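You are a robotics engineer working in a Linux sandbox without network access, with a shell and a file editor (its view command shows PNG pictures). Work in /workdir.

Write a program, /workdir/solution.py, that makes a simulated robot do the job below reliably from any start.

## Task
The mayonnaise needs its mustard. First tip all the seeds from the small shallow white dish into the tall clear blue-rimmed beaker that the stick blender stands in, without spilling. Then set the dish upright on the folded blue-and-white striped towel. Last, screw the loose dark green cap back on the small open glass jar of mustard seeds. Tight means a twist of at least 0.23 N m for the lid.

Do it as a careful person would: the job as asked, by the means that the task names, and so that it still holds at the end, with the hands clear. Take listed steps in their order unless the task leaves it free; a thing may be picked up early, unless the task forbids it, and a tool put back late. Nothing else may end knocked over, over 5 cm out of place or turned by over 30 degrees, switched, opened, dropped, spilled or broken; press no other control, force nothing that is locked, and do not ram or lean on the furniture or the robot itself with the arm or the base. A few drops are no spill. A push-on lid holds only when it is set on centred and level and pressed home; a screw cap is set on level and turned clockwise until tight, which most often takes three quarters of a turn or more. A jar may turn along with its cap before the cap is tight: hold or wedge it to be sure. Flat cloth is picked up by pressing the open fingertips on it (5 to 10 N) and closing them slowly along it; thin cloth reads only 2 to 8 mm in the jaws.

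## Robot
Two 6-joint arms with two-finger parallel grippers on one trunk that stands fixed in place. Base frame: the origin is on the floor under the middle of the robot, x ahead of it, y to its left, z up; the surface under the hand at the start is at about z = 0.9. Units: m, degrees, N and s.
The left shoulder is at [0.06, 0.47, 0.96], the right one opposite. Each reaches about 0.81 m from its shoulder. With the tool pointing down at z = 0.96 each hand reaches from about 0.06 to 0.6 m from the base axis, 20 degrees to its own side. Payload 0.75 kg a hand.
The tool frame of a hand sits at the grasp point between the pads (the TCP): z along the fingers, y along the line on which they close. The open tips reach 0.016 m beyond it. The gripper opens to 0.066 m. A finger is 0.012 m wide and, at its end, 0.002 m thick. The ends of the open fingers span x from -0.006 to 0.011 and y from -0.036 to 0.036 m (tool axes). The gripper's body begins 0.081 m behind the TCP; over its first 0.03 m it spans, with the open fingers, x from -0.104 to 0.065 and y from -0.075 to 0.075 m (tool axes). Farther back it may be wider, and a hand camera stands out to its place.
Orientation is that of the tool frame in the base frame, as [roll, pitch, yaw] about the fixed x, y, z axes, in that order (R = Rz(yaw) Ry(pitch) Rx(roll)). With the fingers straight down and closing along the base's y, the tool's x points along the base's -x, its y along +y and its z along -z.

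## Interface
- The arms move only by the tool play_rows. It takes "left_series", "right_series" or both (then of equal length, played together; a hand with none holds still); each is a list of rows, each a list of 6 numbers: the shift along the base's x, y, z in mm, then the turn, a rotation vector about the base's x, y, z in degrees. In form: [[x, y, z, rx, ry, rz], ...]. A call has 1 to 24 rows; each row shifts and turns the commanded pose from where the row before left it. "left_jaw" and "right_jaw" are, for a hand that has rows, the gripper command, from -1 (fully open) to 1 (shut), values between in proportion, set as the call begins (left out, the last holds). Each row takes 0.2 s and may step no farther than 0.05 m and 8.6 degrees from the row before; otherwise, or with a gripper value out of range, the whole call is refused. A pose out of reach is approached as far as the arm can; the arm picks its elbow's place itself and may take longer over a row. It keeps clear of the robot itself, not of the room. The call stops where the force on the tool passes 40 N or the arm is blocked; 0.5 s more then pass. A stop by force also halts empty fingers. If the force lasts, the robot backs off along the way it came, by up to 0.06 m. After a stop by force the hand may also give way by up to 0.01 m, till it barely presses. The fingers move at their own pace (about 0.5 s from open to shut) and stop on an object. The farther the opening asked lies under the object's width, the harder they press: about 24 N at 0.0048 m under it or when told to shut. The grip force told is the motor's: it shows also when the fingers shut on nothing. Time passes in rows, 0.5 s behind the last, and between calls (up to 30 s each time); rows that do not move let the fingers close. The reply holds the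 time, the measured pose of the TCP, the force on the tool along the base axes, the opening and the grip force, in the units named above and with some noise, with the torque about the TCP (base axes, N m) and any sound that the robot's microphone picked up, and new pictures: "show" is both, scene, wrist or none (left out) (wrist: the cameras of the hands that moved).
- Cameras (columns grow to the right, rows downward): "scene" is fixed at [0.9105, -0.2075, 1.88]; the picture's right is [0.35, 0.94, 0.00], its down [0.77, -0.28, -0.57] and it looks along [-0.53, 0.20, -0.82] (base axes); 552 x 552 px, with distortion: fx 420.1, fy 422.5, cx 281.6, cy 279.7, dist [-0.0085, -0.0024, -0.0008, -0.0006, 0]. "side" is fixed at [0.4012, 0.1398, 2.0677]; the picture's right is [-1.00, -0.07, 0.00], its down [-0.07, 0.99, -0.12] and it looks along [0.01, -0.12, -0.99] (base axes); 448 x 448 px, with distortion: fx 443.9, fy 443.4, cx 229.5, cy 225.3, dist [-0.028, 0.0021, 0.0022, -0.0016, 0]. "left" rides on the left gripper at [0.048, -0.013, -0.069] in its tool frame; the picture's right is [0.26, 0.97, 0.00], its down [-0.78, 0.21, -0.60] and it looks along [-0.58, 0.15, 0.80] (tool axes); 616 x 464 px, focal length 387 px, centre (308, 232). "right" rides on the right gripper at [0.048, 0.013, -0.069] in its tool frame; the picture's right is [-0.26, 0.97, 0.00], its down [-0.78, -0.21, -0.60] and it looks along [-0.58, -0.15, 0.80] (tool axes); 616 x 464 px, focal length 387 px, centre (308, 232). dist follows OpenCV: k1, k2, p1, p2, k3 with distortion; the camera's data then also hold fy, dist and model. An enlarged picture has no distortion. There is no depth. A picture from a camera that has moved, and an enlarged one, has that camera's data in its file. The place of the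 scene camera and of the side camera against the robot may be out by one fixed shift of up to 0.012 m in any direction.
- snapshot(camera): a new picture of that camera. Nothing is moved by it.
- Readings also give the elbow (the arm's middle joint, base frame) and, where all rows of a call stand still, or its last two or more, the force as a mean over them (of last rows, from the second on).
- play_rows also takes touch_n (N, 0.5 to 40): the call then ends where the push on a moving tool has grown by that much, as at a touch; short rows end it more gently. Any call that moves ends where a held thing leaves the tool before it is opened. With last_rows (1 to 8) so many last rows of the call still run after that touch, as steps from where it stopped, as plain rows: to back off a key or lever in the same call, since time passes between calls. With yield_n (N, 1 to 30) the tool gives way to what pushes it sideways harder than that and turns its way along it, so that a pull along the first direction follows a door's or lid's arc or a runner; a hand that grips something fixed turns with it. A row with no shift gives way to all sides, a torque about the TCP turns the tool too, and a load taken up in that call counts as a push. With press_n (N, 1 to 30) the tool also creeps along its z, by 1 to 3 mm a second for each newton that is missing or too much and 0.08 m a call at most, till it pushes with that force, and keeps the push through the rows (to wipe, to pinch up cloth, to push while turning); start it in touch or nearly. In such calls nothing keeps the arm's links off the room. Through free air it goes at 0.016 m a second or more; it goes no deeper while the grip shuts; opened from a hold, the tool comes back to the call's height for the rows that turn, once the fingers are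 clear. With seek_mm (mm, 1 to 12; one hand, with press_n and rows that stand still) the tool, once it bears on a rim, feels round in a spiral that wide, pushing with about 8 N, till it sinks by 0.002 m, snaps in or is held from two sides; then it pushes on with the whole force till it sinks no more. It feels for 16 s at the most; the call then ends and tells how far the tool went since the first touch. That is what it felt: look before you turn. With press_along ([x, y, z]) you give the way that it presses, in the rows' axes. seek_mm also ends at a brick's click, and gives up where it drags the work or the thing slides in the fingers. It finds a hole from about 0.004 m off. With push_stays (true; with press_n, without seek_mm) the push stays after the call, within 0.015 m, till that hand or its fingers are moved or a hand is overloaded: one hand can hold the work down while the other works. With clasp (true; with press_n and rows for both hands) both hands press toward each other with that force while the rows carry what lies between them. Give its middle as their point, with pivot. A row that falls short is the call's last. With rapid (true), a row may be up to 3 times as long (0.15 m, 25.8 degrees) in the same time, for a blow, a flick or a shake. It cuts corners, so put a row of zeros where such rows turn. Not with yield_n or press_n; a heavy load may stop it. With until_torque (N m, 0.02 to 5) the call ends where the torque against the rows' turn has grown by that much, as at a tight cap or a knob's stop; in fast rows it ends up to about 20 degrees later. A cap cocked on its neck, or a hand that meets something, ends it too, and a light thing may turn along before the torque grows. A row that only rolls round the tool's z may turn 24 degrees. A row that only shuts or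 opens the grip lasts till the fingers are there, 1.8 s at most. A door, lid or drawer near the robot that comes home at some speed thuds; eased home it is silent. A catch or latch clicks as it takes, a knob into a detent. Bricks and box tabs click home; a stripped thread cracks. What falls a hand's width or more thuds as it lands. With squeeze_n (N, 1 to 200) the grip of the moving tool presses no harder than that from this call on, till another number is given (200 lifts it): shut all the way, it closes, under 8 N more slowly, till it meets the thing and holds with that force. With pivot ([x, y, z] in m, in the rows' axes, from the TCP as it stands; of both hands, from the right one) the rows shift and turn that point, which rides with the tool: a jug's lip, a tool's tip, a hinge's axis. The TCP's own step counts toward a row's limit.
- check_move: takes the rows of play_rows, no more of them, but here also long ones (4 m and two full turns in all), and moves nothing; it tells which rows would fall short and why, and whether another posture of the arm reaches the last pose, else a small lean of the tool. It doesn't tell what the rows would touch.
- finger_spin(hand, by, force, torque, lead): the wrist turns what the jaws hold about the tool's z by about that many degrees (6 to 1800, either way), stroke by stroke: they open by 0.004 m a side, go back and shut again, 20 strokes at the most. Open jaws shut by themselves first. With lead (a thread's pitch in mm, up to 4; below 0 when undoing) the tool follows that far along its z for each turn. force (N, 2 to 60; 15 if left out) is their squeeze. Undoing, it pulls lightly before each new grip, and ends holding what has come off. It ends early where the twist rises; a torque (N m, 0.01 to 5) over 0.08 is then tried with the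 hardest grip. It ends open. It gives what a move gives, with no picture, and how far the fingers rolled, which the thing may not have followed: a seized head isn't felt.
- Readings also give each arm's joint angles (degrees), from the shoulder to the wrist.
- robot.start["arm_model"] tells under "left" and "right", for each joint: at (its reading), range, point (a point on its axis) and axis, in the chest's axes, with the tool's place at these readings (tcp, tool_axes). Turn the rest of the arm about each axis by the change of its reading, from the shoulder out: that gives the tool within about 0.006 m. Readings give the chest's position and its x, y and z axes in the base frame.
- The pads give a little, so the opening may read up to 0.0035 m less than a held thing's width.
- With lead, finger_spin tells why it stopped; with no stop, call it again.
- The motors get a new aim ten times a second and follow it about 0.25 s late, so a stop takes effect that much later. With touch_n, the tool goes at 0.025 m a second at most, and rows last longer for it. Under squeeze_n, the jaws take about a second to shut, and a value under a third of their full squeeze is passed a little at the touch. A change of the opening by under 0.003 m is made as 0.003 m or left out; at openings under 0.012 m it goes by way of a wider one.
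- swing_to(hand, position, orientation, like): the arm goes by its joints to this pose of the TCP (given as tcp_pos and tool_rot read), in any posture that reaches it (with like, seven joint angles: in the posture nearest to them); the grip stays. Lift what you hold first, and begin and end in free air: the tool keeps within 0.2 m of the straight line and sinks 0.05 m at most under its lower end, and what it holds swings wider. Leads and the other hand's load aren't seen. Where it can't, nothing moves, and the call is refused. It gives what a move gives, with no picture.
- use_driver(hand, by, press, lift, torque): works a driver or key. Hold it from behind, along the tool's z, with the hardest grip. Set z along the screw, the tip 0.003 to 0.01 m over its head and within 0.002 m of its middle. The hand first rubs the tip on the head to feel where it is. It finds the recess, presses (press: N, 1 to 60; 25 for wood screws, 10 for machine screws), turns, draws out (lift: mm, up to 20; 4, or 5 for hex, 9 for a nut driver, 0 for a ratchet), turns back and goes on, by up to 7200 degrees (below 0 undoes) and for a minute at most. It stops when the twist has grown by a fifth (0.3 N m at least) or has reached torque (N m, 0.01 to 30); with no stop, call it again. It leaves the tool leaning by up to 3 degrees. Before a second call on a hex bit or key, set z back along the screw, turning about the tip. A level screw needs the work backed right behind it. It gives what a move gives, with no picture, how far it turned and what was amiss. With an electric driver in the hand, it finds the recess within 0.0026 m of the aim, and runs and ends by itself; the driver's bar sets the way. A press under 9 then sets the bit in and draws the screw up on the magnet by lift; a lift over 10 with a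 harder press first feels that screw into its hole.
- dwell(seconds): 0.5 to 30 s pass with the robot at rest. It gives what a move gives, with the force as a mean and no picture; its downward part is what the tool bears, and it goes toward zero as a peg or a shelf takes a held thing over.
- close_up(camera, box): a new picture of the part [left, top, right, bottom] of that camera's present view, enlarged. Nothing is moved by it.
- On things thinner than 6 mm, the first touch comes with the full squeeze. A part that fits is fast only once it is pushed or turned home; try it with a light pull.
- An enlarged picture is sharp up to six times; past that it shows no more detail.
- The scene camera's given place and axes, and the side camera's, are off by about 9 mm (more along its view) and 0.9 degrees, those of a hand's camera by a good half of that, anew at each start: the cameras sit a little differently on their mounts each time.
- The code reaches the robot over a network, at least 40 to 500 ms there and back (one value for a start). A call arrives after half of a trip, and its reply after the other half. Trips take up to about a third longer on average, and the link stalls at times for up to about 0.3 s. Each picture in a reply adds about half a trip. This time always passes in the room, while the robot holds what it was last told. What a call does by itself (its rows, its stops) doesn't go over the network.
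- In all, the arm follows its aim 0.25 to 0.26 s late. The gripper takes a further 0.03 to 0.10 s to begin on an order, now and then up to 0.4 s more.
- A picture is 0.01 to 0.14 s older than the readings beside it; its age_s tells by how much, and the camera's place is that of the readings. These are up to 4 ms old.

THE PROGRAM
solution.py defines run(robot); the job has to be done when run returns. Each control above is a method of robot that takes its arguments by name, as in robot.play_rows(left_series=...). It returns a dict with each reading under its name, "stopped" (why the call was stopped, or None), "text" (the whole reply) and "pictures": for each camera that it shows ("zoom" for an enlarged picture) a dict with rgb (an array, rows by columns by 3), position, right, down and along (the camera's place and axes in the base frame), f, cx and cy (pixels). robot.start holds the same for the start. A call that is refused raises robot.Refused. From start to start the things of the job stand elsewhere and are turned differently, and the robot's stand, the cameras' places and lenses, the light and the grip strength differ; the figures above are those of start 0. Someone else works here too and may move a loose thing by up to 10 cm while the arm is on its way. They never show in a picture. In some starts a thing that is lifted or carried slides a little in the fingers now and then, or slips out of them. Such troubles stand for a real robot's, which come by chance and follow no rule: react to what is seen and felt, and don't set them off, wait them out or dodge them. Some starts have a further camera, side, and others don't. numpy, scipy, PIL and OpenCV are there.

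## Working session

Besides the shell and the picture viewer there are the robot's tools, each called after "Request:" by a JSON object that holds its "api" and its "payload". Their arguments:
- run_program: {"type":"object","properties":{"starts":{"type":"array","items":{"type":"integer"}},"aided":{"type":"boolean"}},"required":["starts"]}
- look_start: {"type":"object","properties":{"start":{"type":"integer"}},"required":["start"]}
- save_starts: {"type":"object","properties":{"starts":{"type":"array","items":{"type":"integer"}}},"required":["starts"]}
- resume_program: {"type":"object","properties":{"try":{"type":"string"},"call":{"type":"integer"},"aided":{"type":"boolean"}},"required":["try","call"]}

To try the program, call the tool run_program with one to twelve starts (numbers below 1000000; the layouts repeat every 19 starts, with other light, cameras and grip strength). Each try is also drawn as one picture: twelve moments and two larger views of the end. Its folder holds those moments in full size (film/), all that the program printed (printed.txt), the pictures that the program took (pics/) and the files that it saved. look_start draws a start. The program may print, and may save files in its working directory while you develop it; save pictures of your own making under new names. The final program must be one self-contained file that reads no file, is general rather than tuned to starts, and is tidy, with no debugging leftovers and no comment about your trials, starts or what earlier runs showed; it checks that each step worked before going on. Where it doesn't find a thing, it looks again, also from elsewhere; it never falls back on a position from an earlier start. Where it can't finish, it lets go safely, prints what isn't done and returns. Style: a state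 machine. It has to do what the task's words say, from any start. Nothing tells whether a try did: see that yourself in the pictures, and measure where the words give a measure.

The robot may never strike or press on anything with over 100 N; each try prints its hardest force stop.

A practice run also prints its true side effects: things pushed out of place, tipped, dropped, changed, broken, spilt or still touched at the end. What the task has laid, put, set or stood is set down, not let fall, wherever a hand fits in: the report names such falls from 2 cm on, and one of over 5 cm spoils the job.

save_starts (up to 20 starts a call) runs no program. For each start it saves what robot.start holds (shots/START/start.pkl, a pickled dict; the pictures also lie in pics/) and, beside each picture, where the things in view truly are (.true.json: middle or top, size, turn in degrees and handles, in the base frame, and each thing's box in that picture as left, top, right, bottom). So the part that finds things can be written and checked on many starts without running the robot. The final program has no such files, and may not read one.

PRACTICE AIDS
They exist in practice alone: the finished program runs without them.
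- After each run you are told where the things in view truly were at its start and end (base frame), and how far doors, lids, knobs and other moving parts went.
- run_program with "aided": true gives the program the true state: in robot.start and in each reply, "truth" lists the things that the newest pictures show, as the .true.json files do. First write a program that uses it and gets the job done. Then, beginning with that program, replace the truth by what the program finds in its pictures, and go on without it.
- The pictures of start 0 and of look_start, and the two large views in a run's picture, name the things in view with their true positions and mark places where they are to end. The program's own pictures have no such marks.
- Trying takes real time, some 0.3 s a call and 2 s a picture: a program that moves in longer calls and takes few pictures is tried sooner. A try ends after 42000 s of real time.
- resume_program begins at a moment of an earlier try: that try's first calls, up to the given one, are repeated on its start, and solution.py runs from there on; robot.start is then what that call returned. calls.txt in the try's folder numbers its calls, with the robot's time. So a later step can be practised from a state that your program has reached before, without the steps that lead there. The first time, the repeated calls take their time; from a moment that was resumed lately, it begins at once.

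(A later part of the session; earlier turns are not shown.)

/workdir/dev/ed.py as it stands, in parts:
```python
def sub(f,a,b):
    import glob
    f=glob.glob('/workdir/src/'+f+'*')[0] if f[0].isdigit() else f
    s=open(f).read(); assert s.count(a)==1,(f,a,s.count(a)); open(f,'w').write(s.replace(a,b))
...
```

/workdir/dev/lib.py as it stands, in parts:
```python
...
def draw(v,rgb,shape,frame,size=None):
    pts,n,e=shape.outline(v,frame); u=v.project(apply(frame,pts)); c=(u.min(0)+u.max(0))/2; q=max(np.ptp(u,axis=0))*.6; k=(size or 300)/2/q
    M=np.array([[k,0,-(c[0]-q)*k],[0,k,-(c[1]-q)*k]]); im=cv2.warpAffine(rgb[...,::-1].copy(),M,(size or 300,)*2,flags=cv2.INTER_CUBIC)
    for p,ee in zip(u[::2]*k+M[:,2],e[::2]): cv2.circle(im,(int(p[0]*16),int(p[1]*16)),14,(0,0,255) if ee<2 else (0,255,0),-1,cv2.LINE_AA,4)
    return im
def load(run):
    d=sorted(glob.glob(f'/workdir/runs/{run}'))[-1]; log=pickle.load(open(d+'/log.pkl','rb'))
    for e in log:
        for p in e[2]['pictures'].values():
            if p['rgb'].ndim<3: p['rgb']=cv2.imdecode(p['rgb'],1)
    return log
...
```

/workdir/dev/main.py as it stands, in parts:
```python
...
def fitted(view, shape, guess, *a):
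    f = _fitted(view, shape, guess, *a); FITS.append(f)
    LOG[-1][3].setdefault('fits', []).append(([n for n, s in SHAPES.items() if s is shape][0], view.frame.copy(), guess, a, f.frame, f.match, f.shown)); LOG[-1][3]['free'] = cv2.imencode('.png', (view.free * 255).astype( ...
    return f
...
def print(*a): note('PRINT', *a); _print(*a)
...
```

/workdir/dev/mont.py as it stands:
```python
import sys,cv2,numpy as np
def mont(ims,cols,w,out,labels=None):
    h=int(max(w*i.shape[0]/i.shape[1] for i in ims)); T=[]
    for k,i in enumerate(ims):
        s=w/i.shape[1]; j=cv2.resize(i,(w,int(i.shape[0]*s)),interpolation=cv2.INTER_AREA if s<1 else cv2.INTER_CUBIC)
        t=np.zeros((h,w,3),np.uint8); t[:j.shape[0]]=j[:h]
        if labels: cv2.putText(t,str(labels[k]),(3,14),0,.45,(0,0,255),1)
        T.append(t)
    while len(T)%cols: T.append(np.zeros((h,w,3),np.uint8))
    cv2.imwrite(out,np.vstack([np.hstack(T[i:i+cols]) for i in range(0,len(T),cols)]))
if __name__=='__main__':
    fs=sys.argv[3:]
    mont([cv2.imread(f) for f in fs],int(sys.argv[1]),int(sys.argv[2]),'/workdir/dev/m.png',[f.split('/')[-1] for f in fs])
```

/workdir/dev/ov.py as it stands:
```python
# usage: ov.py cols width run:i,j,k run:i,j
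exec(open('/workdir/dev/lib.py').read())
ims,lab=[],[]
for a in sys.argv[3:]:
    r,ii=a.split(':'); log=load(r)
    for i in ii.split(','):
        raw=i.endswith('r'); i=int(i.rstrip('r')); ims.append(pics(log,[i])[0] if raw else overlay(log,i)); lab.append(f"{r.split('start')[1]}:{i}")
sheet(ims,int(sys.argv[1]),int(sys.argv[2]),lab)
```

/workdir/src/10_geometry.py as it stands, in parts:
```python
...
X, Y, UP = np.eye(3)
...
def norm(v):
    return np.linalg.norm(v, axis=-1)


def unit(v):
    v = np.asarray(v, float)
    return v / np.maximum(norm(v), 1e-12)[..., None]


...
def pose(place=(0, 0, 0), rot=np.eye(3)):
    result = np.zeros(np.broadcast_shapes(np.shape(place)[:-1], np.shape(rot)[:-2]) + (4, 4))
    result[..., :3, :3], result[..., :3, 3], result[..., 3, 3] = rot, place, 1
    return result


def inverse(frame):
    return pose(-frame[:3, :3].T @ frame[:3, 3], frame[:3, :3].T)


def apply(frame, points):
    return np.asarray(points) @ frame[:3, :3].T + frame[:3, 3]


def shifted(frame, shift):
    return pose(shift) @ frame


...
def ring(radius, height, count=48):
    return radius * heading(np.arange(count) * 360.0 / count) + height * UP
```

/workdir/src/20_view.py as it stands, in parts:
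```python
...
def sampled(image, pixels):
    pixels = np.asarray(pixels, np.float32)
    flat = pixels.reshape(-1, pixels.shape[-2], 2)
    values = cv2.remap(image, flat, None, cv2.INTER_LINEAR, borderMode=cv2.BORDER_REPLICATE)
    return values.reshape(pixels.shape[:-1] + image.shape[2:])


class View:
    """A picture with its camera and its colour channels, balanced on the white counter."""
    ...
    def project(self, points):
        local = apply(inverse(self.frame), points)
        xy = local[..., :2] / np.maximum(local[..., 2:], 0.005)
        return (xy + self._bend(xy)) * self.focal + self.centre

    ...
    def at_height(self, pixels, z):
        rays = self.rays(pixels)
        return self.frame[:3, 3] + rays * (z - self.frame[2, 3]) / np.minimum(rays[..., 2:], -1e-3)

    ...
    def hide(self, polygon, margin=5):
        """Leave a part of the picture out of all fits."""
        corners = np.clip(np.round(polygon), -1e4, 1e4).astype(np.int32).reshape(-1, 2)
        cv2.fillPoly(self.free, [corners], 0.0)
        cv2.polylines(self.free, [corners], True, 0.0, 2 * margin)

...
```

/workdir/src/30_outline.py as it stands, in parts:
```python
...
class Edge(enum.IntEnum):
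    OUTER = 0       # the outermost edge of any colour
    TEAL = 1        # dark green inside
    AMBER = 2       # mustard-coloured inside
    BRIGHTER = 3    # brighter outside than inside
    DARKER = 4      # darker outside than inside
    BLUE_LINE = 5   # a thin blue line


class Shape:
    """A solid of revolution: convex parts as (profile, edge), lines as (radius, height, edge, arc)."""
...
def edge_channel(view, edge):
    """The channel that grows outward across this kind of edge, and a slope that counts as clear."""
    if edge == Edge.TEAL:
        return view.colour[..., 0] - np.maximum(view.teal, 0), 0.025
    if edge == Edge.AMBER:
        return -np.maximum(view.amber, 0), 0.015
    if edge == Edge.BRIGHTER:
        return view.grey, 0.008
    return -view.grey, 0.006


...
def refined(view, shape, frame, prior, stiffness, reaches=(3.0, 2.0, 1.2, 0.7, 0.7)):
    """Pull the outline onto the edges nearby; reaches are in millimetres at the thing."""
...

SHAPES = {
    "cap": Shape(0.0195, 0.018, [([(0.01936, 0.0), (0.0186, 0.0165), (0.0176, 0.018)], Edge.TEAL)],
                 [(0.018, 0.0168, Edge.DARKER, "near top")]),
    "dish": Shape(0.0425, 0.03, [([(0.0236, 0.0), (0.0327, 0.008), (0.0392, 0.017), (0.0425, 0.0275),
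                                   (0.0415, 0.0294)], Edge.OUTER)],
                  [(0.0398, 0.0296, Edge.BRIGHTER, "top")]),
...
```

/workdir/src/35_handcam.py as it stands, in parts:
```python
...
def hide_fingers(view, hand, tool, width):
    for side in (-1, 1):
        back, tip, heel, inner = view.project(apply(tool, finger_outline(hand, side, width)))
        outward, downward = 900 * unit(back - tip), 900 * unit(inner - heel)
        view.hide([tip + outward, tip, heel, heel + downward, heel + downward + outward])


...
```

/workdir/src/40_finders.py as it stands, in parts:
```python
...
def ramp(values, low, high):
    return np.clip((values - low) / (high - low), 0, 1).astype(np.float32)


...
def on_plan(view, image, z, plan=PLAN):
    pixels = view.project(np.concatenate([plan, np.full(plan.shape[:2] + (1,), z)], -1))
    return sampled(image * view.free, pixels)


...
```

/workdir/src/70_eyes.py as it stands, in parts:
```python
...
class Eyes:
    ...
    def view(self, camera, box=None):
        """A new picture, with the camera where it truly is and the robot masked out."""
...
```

Request:
{"api": "resume_program", "payload": {"try": "012_start9", "call": 102, "aided": true}}

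```text
start 9: the program ran to its end; ended at 276 s after 60 calls; force stops 0; side effects: mustard seed jar is still touched; mustard seed jar/cap is still touched; picture: runs/014_start9/film.png
truly, at the start (base frame, m): dish of mustard seeds middle [0.458, 0.095, 0.915], turned 97.0 degrees; blending beaker middle [0.643, 0.278, 0.977], turned -90.0 degrees; folded tea towel middle [0.387, -0.124, 0.908], turned 40.0 degrees; mustard seed jar middle [0.313, 0.206, 0.95], turned 139.0 degrees; lid middle [0.42, 0.25, 0.909], turned -90.0 degrees; top drawer middle [0.479, 0.365, 0.78], slid to 0.0 (shut 0.0, open 0.475); blender turbo key middle [0.695, 0.296, 1.203], slid to -0.0 (shut 0.0, open 0.002); blender shaft middle [0.67, 0.287, 1.0], turned -70.0 degrees; pestle middle [0.63, -0.62, 0.919], turned -10.0 degrees; blender on key middle [0.701, 0.298, 1.227], slid to -0.0 (shut 0.0, open 0.002); stick blender middle [0.719, 0.304, 1.171], turned -70.0 degrees
truly, at the end (base frame, m): dish of mustard seeds middle [0.389, -0.127, 0.932], turned 123.0 degrees; blending beaker middle [0.643, 0.278, 0.977], turned -90.0 degrees; folded tea towel middle [0.387, -0.124, 0.908], turned 40.0 degrees; mustard seed jar middle [0.312, 0.207, 0.95], turned 136.0 degrees; lid middle [0.313, 0.204, 1.013], turned -9.0 degrees; top drawer middle [0.479, 0.365, 0.78], slid to 0.0 (shut 0.0, open 0.475); blender shaft middle [0.67, 0.287, 1.0], turned -70.0 degrees; second drawer middle [0.479, 0.365, 0.636], slid to 0.0 (shut 0.0, open 0.475); stick blender middle [0.719, 0.304, 1.171], turned -70.0 degrees; blender turbo key middle [0.695, 0.296, 1.203], slid to -0.0 (shut 0.0, open 0.002); milk jug middle [0.652, -0.093, 0.95], turned -70.0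 degrees; blender on key middle [0.701, 0.298, 1.227], slid to -0.0 (shut 0.0, open 0.002)
truly, parts that move: top drawer slides from 0 (shut) to 475 (open) mm: 0 at the start, 0 to 0 on the way, 0 at the end; blender turbo key slides from 0 (shut) to 2 (open) mm: -0 at the start, -0 to -0 on the way, -0 at the end; blender on key slides from 0 (shut) to 2 (open) mm: -0 at the start, -0 to -0 on the way, -0 at the end; second drawer slides from 0 (shut) to 475 (open) mm: 0 at the start, 0 to 0 on the way, 0 at the end; speed dial turns from 0 (shut) to 160 (open) degrees: 0 at the start, 0 to 0 on the way, 0 at the end; third drawer slides from 0 (shut) to 475 (open) mm: 0 at the start, 0 to 0 on the way, 0 at the end
```

```bash
cd /workdir; cat runs/014_start9/notes.txt | tail -30
```

```text
[0] RESUMED; extra calls 3
[0] ===== SIGHT_NECK t 190.900
[2] see jar scene m0.91 s0.38 c0.99 [-0.4  0.4] chi 6
[11] ===== GRIP_CAP t 210.200
[13] see cap left m0.97 s1.00 c1.00 [-0.1 -0.5] chi 1
[15] see cap left m0.96 s1.00 c1.00 [-0.2 -0.4] chi 1
[20] see cap left m0.96 s1.00 c1.00 [-0.3 -0.3] chi 1
[26] held cap m0.98 s0.76 w37.9 F29 [ 3.5  0.  17.4] [0.419 0.25  0.936] tilt 1 | [0.42, 0.25, 0.936] yaw -90 tilt 0
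[26] ===== EXP
[30] held cap m1.00 s0.42 w37.9 F29 [ 3.3  0.  17.5] [0.311 0.208 1.026] tilt 0 | [0.312, 0.207, 1.026] yaw -9 tilt 1
[32] hover [ -0.    3.  117.1] lean [-0. -0.] z in hand 17.500 true [ 0.  0. 76.] jar [0.312, 0.207]
[36] --- 0,0 above [  0.7  -0.6 104.6] lean [0. 0.] z in hand 17.500 true [ 1. -3. 63.] jar [0.312, 0.207]
[41] --- 4,0 above [  4.2  -0.  105.5] lean [-0. -0.] z in hand 17.500 true [ 5. -3. 64.] jar [0.312, 0.207]
[45] --- -4,0 above [ -4.2  -0.5 105.6] lean [ 0. -0.] z in hand 17.500 true [-4. -3. 64.] jar [0.312, 0.207]
[48] --- 0,4 above [  0.1   3.8 105.2] lean [-0.  0.] z in hand 17.500 true [ 1.  2. 63.] jar [0.312, 0.207]
[53] --- 0,-4 above [ -0.8  -4.5 104.6] lean [0. 0.] z in hand 17.600 true [ 0. -7. 63.] jar [0.312, 0.207]
[57] --- 0,0 above [  0.6  -0.3 104.5] lean [0. 0.] z in hand 17.600 true [ 1. -3. 63.] jar [0.312, 0.207]
[57] END 
   dish [0.389, -0.127, 0.932] yaw 123 tilt 0 
   jar [0.312, 0.207, 0.95] yaw 136 tilt 1 
   cap [0.313, 0.204, 1.013] yaw -9 tilt 1 
   beaker [0.643, 0.278, 0.977] yaw -90 tilt 0 
   towel [0.387, -0.124, 0.908] yaw 40 tilt 0
```

```bash
cd /workdir; python dev/ov.py 2 616 014_start9:27r,36r,48r,35 2>&1 | tail
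```

```text
(no output)
```

View /workdir/dev/m.png

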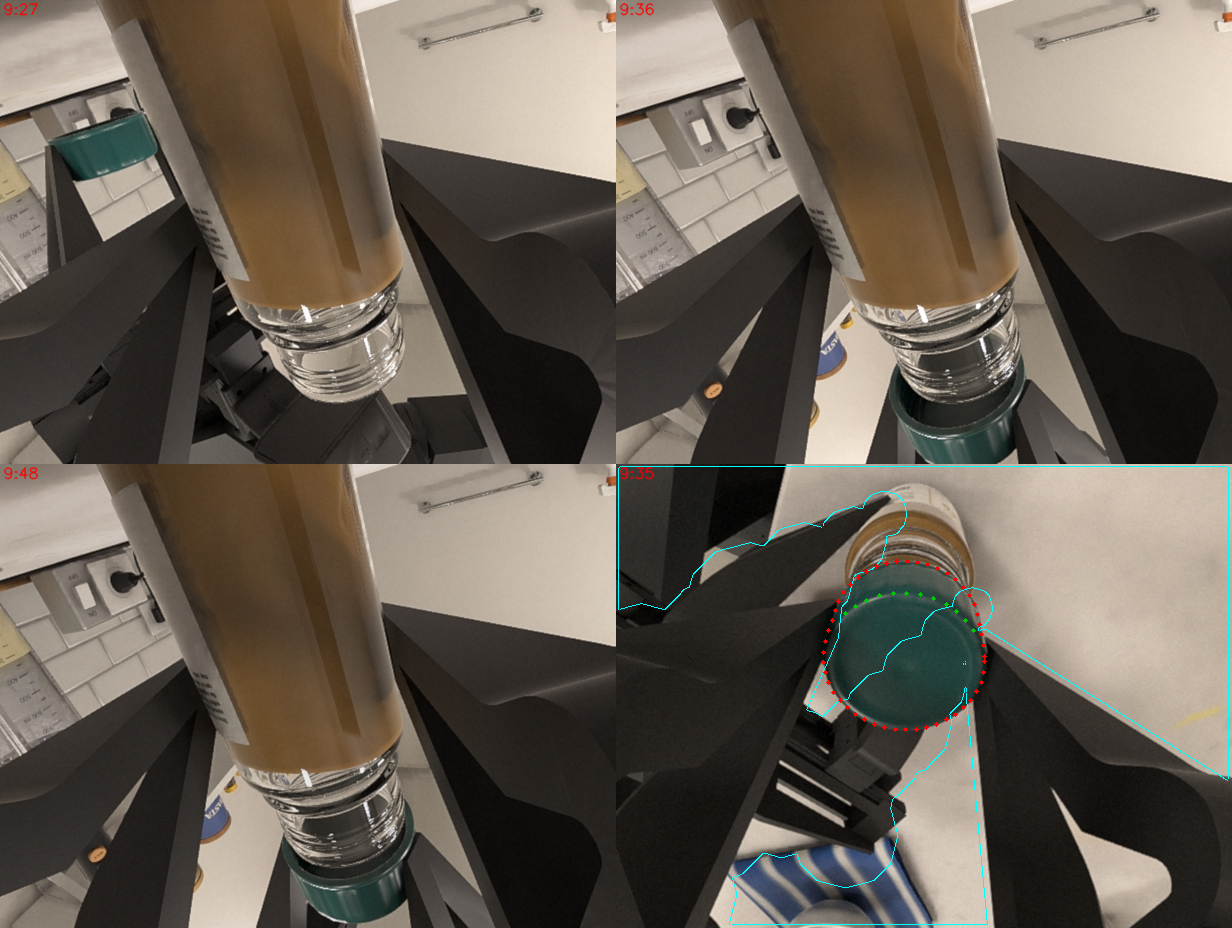

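```bash
cd /workdir; cat > dev/t50.py <<'EOF'
exec(open('/workdir/dev/lib.py').read())
log=load(sys.argv[1]); idx=[i for i,e in enumerate(log) if 'st' in e[3]]
C=pickle.loads(list(pickle.load(open(sorted(glob.glob('/workdir/runs/'+sys.argv[1]))[-1]+'/check.pkl','rb')).values())[-1]); mount=C['world']['mount']['right']
def vw(i,cam):
    p=log[i][2]['pictures']['right']; v=View(p,'right'); v.frame=cam; hide_fingers(v,'right',cam@inverse(mount),.042); v.rgb=p['rgb']; return v
s=log[idx[0]][3]['st']; i0=[i for i,e in enumerate(log) if e[1].get('camera')=='right'][0]
ims=[]
for i in [i0]+idx[:2]:
    v=vw(i,s['cam']); J=fitted(v,SHAPES['jar'],s['jarR'],.005,3.); print('jar',J.match,J.shown,apply(J.frame,.1*UP),np.degrees(J.axis[:2]),apply(s['jarR'],.1*UP),apply(s['jarL'],.1*UP))
    if i==i0: J0=J; ims.append(draw(v,v.rgb,SHAPES['jar'],J.frame,1200)[600:1200,400:1000])
for i in idx:
    s=log[i][3]['st']; v=vw(i,s['cam']); T=pickle.loads(s['true'])
    v.hide(cv2.convexHull(v.project(apply(J0.frame,SHAPES['jar'].parts[1][0])).astype(np.float32)),3)
    g=shifted(s['cap'],apply(J0.frame,.1*UP)-apply(s['jarL'],.1*UP))
    F=fitted(v,SHAPES['cap'],g,.006,1.); d=(F.place-apply(J0.frame,.1*UP))
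    los=F.place-v.frame[:3,3]; hz=(s['cap'][:3,3]-apply(s['jarL'],.1*UP))
    print(i,f'{F.match:.2f} {F.shown:.2f}',(d*1e3).round(1),'z-fixed',((d+los/los[2]*(hz[2]-d[2]))*1e3).round(1),'left',(hz*1e3).round(1),'true',((np.array(T['cap']['centre'])-T['jar']['centre'])*1e3).round()-[0,0,59],np.degrees(F.axis[:2]).round(1))
    ims.append(draw(v,v.rgb,SHAPES['cap'],F.frame,300))
cv2.imwrite('/workdir/dev/m.png',np.hstack([ims[0],np.vstack([np.hstack(ims[2:4]),np.hstack(ims[4:6])])]))
EOF
python dev/t50.py 014_start9 2>&1 | tail -40
```

```text
jar 0.8357917146805005 0.42857142857142855 [0.3133 0.2053 1.0027] [-0.4647  0.9483] [0.313  0.2059 1.0003] [0.3109 0.2055 1.    ]
jar 0.8530325209483122 0.430939226519337 [0.3134 0.2055 1.003 ] [-0.4184  1.088 ] [0.313  0.2059 1.0003] [0.3109 0.2055 1.    ]
jar 0.8227848101265823 0.4340659340659341 [0.3134 0.2052 1.0027] [-0.4214  0.8123] [0.313  0.2059 1.0003] [0.3109 0.2055 1.    ]
32 0.65 0.41 [ 5.1  3.8 22.9] z-fixed [ 2.5 -0.5 17.1] left [-0.   3.  17.1] true [ 0.  0. 17.] [-0.1 -0.3]
36 0.64 0.48 [ 2.2 -2.8  4.3] z-fixed [ 2.3 -2.6  4.6] left [ 0.7 -0.6  4.6] true [ 1. -3.  4.] [0.2 0.1]
41 0.56 0.49 [ 9.   0.4 10.3] z-fixed [ 6.2 -3.5  5.5] left [ 4.2 -0.   5.5] true [ 5. -3.  5.] [ 0.1 -0.4]
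45 0.46 0.49 [-1.4  2.1 10.2] z-fixed [-3.5 -1.7  5.6] left [-4.2 -0.5  5.6] true [-4. -3.  5.] [ 0.2 -0.1]
48 0.70 0.62 [1.6 1.6 5.3] z-fixed [1.6 1.5 5.2] left [0.1 3.8 5.2] true [1. 2. 4.] [-0.2  0.2]
53 0.69 0.43 [ 4.5 -3.5 10.4] z-fixed [ 1.5 -7.9  4.6] left [-0.8 -4.5  4.6] true [ 0. -7.  4.] [0.3 0. ]
57 0.62 0.47 [ 1.8 -2.7  4.8] z-fixed [ 1.7 -3.   4.5] left [ 0.6 -0.3  4.5] true [ 1. -3.  4.] [ 0.1 -0. ]
```

View /workdir/dev/m.png

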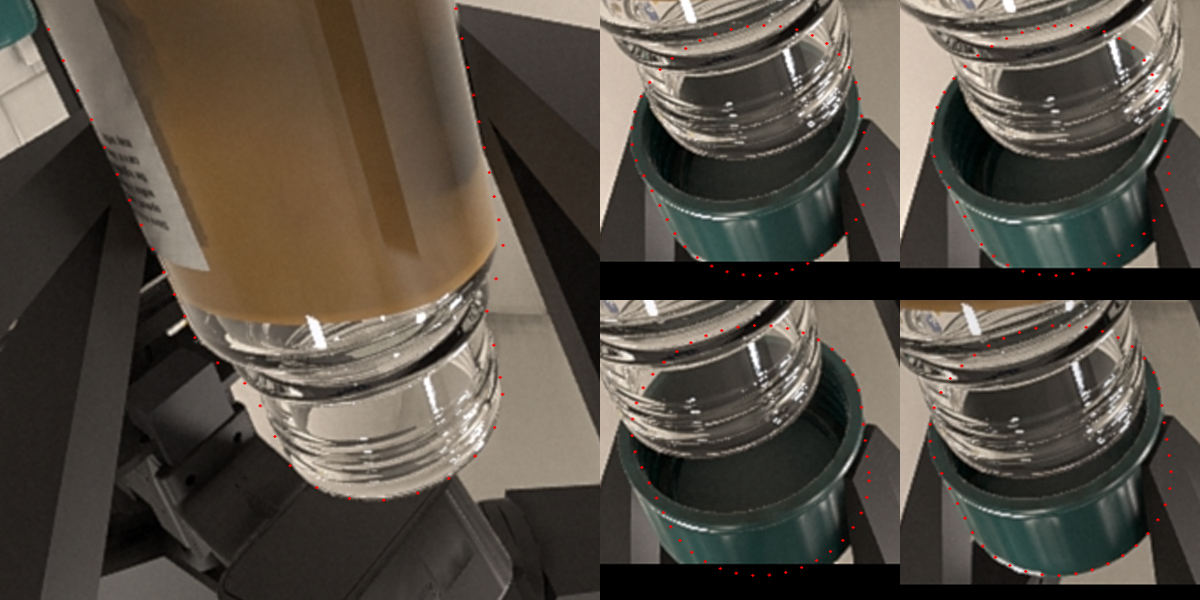

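```bash
cd /workdir; cat dev/ed.py; cat src/40_finders.py | head -75; cat > dev/t51.py <<'EOF'
exec(open('/workdir/dev/t50.py').read().split('for i in idx:\n')[0])
from scipy.optimize import least_squares
rows=[]
for i in idx[1:]:
    s=log[i][3]['st']; v=vw(i,s['cam']); T=pickle.loads(s['true']); neck=apply(J0.frame,.1*UP)
    v.hide(cv2.convexHull(v.project(apply(J0.frame,SHAPES['jar'].parts[1][0])).astype(np.float32)),3)
    g=shifted(s['cap'],neck-apply(s['jarL'],.1*UP))
    M=Shape(.0195,0.0,lines=[(.0176,0.0,Edge.BRIGHTER,'all')])
    F=fitted(v,M,g,.006,1.); p=v.at_height(v.project(F.place),g[2,3])
    F2=refined(v,M,pose(p,g[:3,:3]),g,np.diag(np.array([.01,.01,1e-5,.01,.01,.01])**-2.))
    print(i,f'{F.match:.2f} {F.shown:.2f} {F2.match:.2f}',((F.place-neck)*1e3).round(1),((F2.place-neck)*1e3).round(1),'true',((np.array(T['cap']['centre'])-T['jar']['centre'])*1e3).round()-[0,0,59])
    R=np.arange(.014,.023,.0001); P=np.array([ring(r,0,1000) for r in R]); im=sampled(v.rgb,v.project(apply(F2.frame,P))); im=np.clip(im*2.,0,255).astype(np.uint8)
    im[::10,::20]=(255,0,0); rows.append(im)
cv2.imwrite('/workdir/dev/m.png',np.vstack(rows)[...,::-1])
EOF
python dev/t51.py 014_start9 2>&1 | tail -7
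```

```text
def sub(f,a,b):
    import glob
    f=glob.glob('/workdir/src/'+f+'*')[0] if f[0].isdigit() else f
    s=open(f).read(); assert s.count(a)==1,(f,a,s.count(a)); open(f,'w').write(s.replace(a,b))
def redef(f,name,new):
    """replace a def (method or function) by new text"""
    import glob,re
    f=glob.glob('/workdir/src/'+f+'*')[0]; L=open(f).read().split('\n')
    i=[k for k,l in enumerate(L) if re.match(r'\s*def '+name+r'\(',l)]; assert len(i)==1,(name,i); i=i[0]
    ind=len(L[i])-len(L[i].lstrip()); j=i+1
    while j<len(L) and (not L[j].strip() or len(L[j])-len(L[j].lstrip())>ind): j+=1
    while not L[j-1].strip(): j-=1
    new=new.strip('\n').split('\n') if new.strip() else []
    if not new:
        while not L[i-1].strip(): i-=1
    open(f,'w').write('\n'.join(L[:i]+new+L[j:]))
# --------------------------------------------------------------------------------------
# Finding things by their colours, on a plan of the counter drawn from one picture
# --------------------------------------------------------------------------------------

PLAN_STEP = 0.002
PLAN = np.stack(np.meshgrid(np.arange(0.15, 0.95, PLAN_STEP), np.arange(-0.62, 0.66, PLAN_STEP)), -1)
TOWEL_SIDE, TOWEL_HEIGHT = 0.161, 0.016
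# The blender leans out over the beaker's rim: (distance from the beaker's axis, height, radius).
BLENDER = np.array([(0.040, 0.15, 0.009), (0.044, 0.165, 0.009)]
                   + [(0.058 + 0.25 * (z - 0.19), z, 0.031) for z in np.arange(0.19, 0.37, 0.02)])


def ramp(values, low, high):
    return np.clip((values - low) / (high - low), 0, 1).astype(np.float32)


def telltale(view, name):
    """From 0 to 1 for each pixel: how much it has the colour that gives the thing away."""
    level = view.grey + 0.3
    if name == "cap":
        return ramp(view.teal / level, 0.04, 0.12)
    if name == "jar":
        return ramp(view.amber / level, 0.12, 0.25)
    if name == "dish":
        tinted = np.maximum(np.maximum(view.teal, view.blue), 0.5 * view.amber) / level
        return ramp(blurred(view.grey, 0.8), 0.68, 0.52) * ramp(blurred(tinted, 1.5), 0.15, 0.09)
    if name == "beaker":
        return ramp(view.blue / level, 0.015, 0.1)
    return ramp(view.blue / level, 0.08, 0.18)


# The telltale patch of each thing: (its height, radii that it fills, radii that it leaves bare).
PATCHES = {
    "cap": (0.012, (0, 0.017), [(0.03, 0.045)]),
    "jar": (0.068, (0, 0.016), [(0.035, 0.05)]),
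    "dish": (0.008, (0, 0.018), [(0.031, 0.042)]),
    "beaker": (0.153, (0.0495, 0.0545), [(0.038, 0.046), (0.058, 0.066)]),
    "towel": (TOWEL_HEIGHT, (0, 0.075), [(0.12, 0.135)]),
}


def on_plan(view, image, z, plan=PLAN):
    pixels = view.project(np.concatenate([plan, np.full(plan.shape[:2] + (1,), z)], -1))
    return sampled(image * view.free, pixels)


def counter_front(view):
    """The x at which the pale counter begins."""
    pale = on_plan(view, ramp(view.grey, 0.5, 0.7), COUNTER_Z)[np.abs(PLAN[:, 0, 1]) < 0.3]
    return PLAN[0, np.argmax(pale.mean(0) > 0.5), 0]


def likely_places(view, name, counter_z, count=3):
    """The places on the counter where the picture most suggests the thing, best first."""
    height, filled, bare = PATCHES[name]
    cells = int(bare[-1][1] / PLAN_STEP)
    radii = np.hypot(*np.mgrid[-cells:cells + 1, -cells:cells + 1]) * PLAN_STEP
    inside = (radii >= filled[0]) & (radii <= filled[1])
    outside = np.any([(radii >= a) & (radii <= b) for a, b in bare], axis=0)
    score = cv2.filter2D(on_plan(view, telltale(view, name), counter_z + height), -1,
                         inside / inside.sum() - outside / outside.sum())
    places = []
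    while len(places) < count and score.max() > 0.12:
        best = PLAN[np.unravel_index(score.argmax(), score.shape)]
        places.append(np.r_[best, counter_z])
        score[norm(PLAN - best) < 1.5 * bare[-1][1]] = 0
    return places


def colour_share(view, name, frame):
    """How much of its telltale patch a thing in this pose shows."""
    height, (inner, outer), _ = PATCHES[name]
    patch = np.vstack([ring(r, height) for r in np.linspace(inner, outer, 6)[1:-1]])
    pixels = view.project(apply(frame, patch))
    free = sampled(view.free, pixels)
jar 0.8227848101265823 0.4340659340659341 [0.3134 0.2052 1.0027] [-0.4214  0.8123] [0.313  0.2059 1.0003] [0.3109 0.2055 1.    ]
36 0.42 0.47 0.88 [ 0.8 -1.2  5. ] [ 2.6 -3.4  4.6] true [ 1. -3.  4.]
41 0.27 0.42 0.95 [5.  0.7 7. ] [ 5.9 -3.8  5.5] true [ 5. -3.  5.]
45 0.71 0.56 0.91 [-5.2 -4.7  2.2] [-3.2 -3.1  5.6] true [-4. -3.  5.]
48 1.00 0.40 0.74 [2.1 2.1 5.7] [-0.3  0.8  5.2] true [1. 2. 4.]
53 0.91 0.60 0.93 [ -3.  -12.7  -2.4] [ 0.8 -8.   4.6] true [ 0. -7.  4.]
57 0.36 0.47 0.88 [ 0.6 -0.7  5.2] [ 1.7 -3.7  4.5] true [ 1. -3.  4.]
```

View /workdir/dev/m.png

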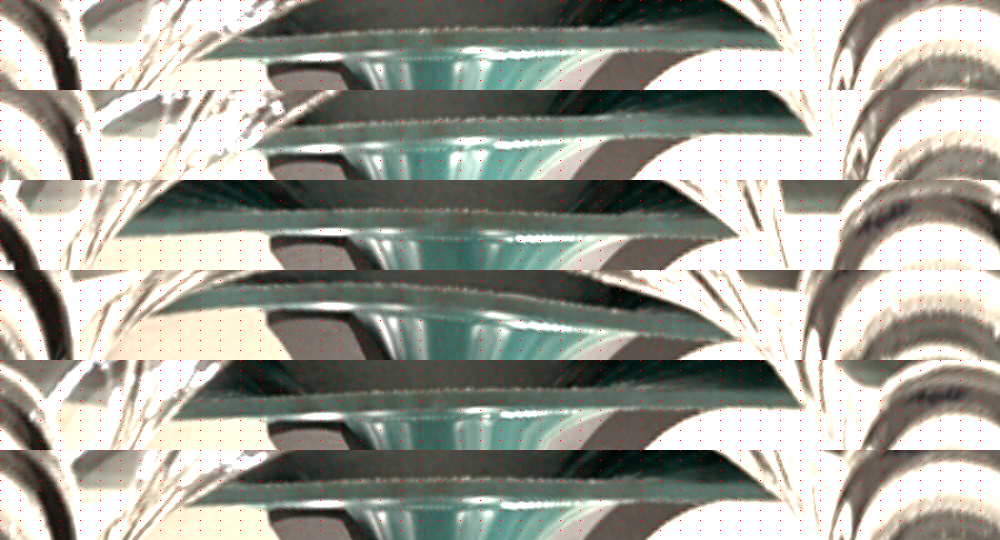

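```bash
cd /workdir; python - <<'EOF'
exec(open('dev/ed.py').read())
sub('30','''    BLUE_LINE = 5   # a thin blue line
''','''    BLUE_LINE = 5   # a thin blue line
    TEAL_RIM = 6    # dark green outside
''')
sub('30','''    if edge == Edge.AMBER:
        return -np''','''    if edge == Edge.TEAL_RIM:
        return np.maximum(view.teal, 0), 0.004
    if edge == Edge.AMBER:
        return -np''')
sub('30','''SHAPES = {
    "cap": Shape(0.0195, 0.018, [([(0.01936, 0.0), (0.0186, 0.0165), (0.0176, 0.018)], Edge.TEAL)],
                 [(0.018, 0.0168, Edge.DARKER, "near top")]),
''','''CAP_WALL = [(0.01936, 0.0), (0.0186, 0.0165), (0.0176, 0.018)], Edge.TEAL
SHAPES = {
    "cap": Shape(0.0195, 0.018, [CAP_WALL], [(0.018, 0.0168, Edge.DARKER, "near top")]),
    "cap's mouth": Shape(0.0195, 0.0, [CAP_WALL], [(0.0171, 0.0, Edge.TEAL_RIM, "all")]),
''')
EOF
sed -i "s/M=Shape(.*/M=SHAPES[\"cap's mouth\"]/" dev/t51.py; python dev/t51.py 014_start9 2>&1 | tail -7
```

```text
jar 0.8227848101265823 0.4340659340659341 [0.3134 0.2052 1.0027] [-0.4214  0.8123] [0.313  0.2059 1.0003] [0.3109 0.2055 1.    ]
36 0.67 0.47 0.82 [ 2.2 -3.3  4.1] [ 1.9 -4.4  4.6] true [ 1. -3.  4.]
41 0.66 0.47 0.72 [ 6.1 -2.7  6.6] [ 4.8 -3.7  5.5] true [ 5. -3.  5.]
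45 0.59 0.49 0.87 [-3.2 -3.5  4.9] [-3.1 -4.6  5.6] true [-4. -3.  5.]
48 0.72 0.51 0.85 [1.6 1.6 5.5] [1.4 1.4 5.2] true [1. 2. 4.]
53 0.68 0.48 0.80 [ 0.1 -8.1  3.9] [-0.1 -9.5  4.6] true [ 0. -7.  4.]
57 0.50 0.47 0.78 [ 1.2 -5.1  4.6] [ 1.2 -4.4  4.5] true [ 1. -3.  4.]
```

View /workdir/dev/m.png

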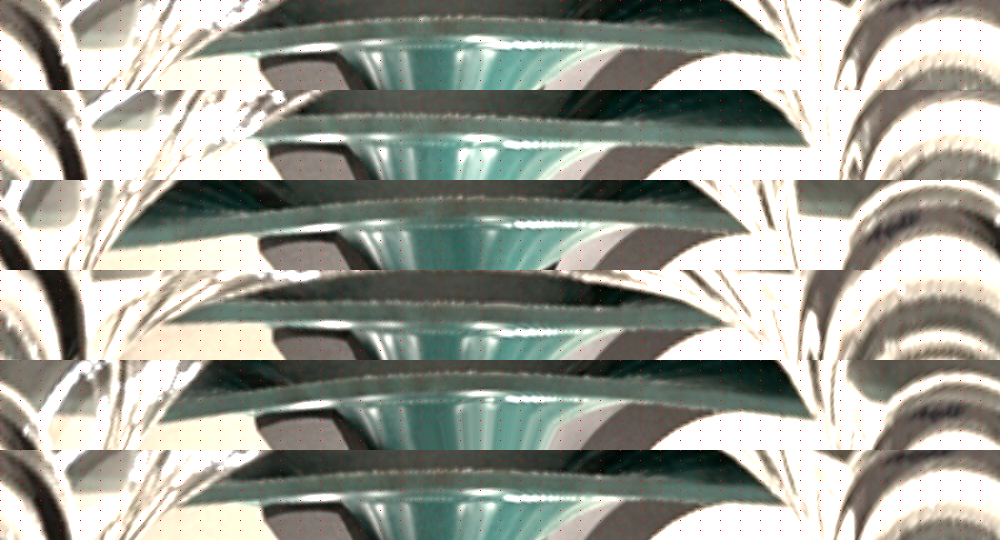

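```bash
cd /workdir; python - <<'EOF'
exec(open('dev/ed.py').read())
sub('30','''    TEAL_RIM = 6    # dark green outside
''','')
sub('30','''    if edge == Edge.TEAL_RIM:
        return np.maximum(view.teal, 0), 0.004
''','')
sub('30','''CAP_WALL = [(0.01936, 0.0), (0.0186, 0.0165), (0.0176, 0.018)], Edge.TEAL
SHAPES = {
    "cap": Shape(0.0195, 0.018, [CAP_WALL], [(0.018, 0.0168, Edge.DARKER, "near top")]),
    "cap's mouth": Shape(0.0195, 0.0, [CAP_WALL], [(0.0171, 0.0, Edge.TEAL_RIM, "all")]),
''','''SHAPES = {
    "cap": Shape(0.0195, 0.018, [([(0.01936, 0.0), (0.0186, 0.0165), (0.0176, 0.018)], Edge.TEAL)],
                 [(0.018, 0.0168, Edge.DARKER, "near top")]),
''')
sub('40','''def colour_share(''','''def mouth_offset(view, point):
    """How far beside the point the cap's mouth lies, seen from below, and how clearly its rim shows."""
    grid = np.stack(np.meshgrid(*[np.linspace(-0.036, 0.036, 401)] * 2), -1)
    nearness = unit(grid) @ unit((view.frame[:3, 3] - point)[:2])
    inner, outer = (steps * np.exp(-0.5 * steps ** 2) for steps in (norm(grid) - [[[0.0171]], [[0.0194]]]) / 0.0005)
    rim = inner * (nearness > 0.5) - outer * (np.abs(nearness + 0.25) < 0.4)
    teal = on_plan(view, ramp(view.teal / (view.grey + 0.1), 0.02, 0.16), point[2], point[:2] + grid)
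    score = cv2.filter2D(teal, -1, rim / rim[rim > 0].sum()) * (norm(grid) < 0.014)
    return np.r_[grid[np.unravel_index(score.argmax(), score.shape)], 0], score.max()


def colour_share(''')
EOF
cat > dev/t51.py <<'EOF'
exec(open('/workdir/dev/t50.py').read().split('for i in idx:\n')[0])
rows=[]
for i in idx[1:]:
    s=log[i][3]['st']; v=vw(i,s['cam']); T=pickle.loads(s['true']); neck=apply(J0.frame,.1*UP)
    g=shifted(s['cap'],neck-apply(s['jarL'],.1*UP)); p=np.r_[neck[:2],g[2,3]]
    o,sc=mouth_offset(v,p)
    print(i,f'{sc:.2f}',(o*1e3).round(1),'minus left',((o-g[:3,3]+p)*1e3).round(1),'true',((np.array(T['cap']['centre'])-T['jar']['centre'])*1e3).round()-[0,0,59])
    R=np.arange(.014,.023,.0001); P=np.array([ring(r,0,600) for r in R]); u=v.project(P+p+o); im=sampled(v.rgb,u); im=np.clip(im*2.,0,255).astype(np.uint8)
    im[[31,54],::6]=(255,0,0); t=sampled(ramp(v.teal / (v.grey + 0.1), 0.0, 0.4),u); rows.append(np.hstack([im,np.repeat(t[...,None]*255,3,2).astype(np.uint8)]))
cv2.imwrite('/workdir/dev/m.png',np.vstack(rows)[...,::-1])
EOF
python dev/t51.py 014_start9 2>&1 | tail -6
```

```text
36 0.39 [ 1.8 -3.6  0. ] minus left [ 1.1 -3.   0. ] true [ 1. -3.  4.]
41 0.46 [ 4.7 -3.6  0. ] minus left [ 0.5 -3.6  0. ] true [ 5. -3.  5.]
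45 0.43 [-3.2 -3.8  0. ] minus left [ 0.9 -3.3  0. ] true [-4. -3.  5.]
48 0.37 [1.3 0.5 0. ] minus left [ 1.2 -3.3  0. ] true [1. 2. 4.]
53 0.47 [ 0.  -8.1  0. ] minus left [ 0.8 -3.6  0. ] true [ 0. -7.  4.]
57 0.40 [ 1.1 -4.   0. ] minus left [ 0.5 -3.6  0. ] true [ 1. -3.  4.]
```

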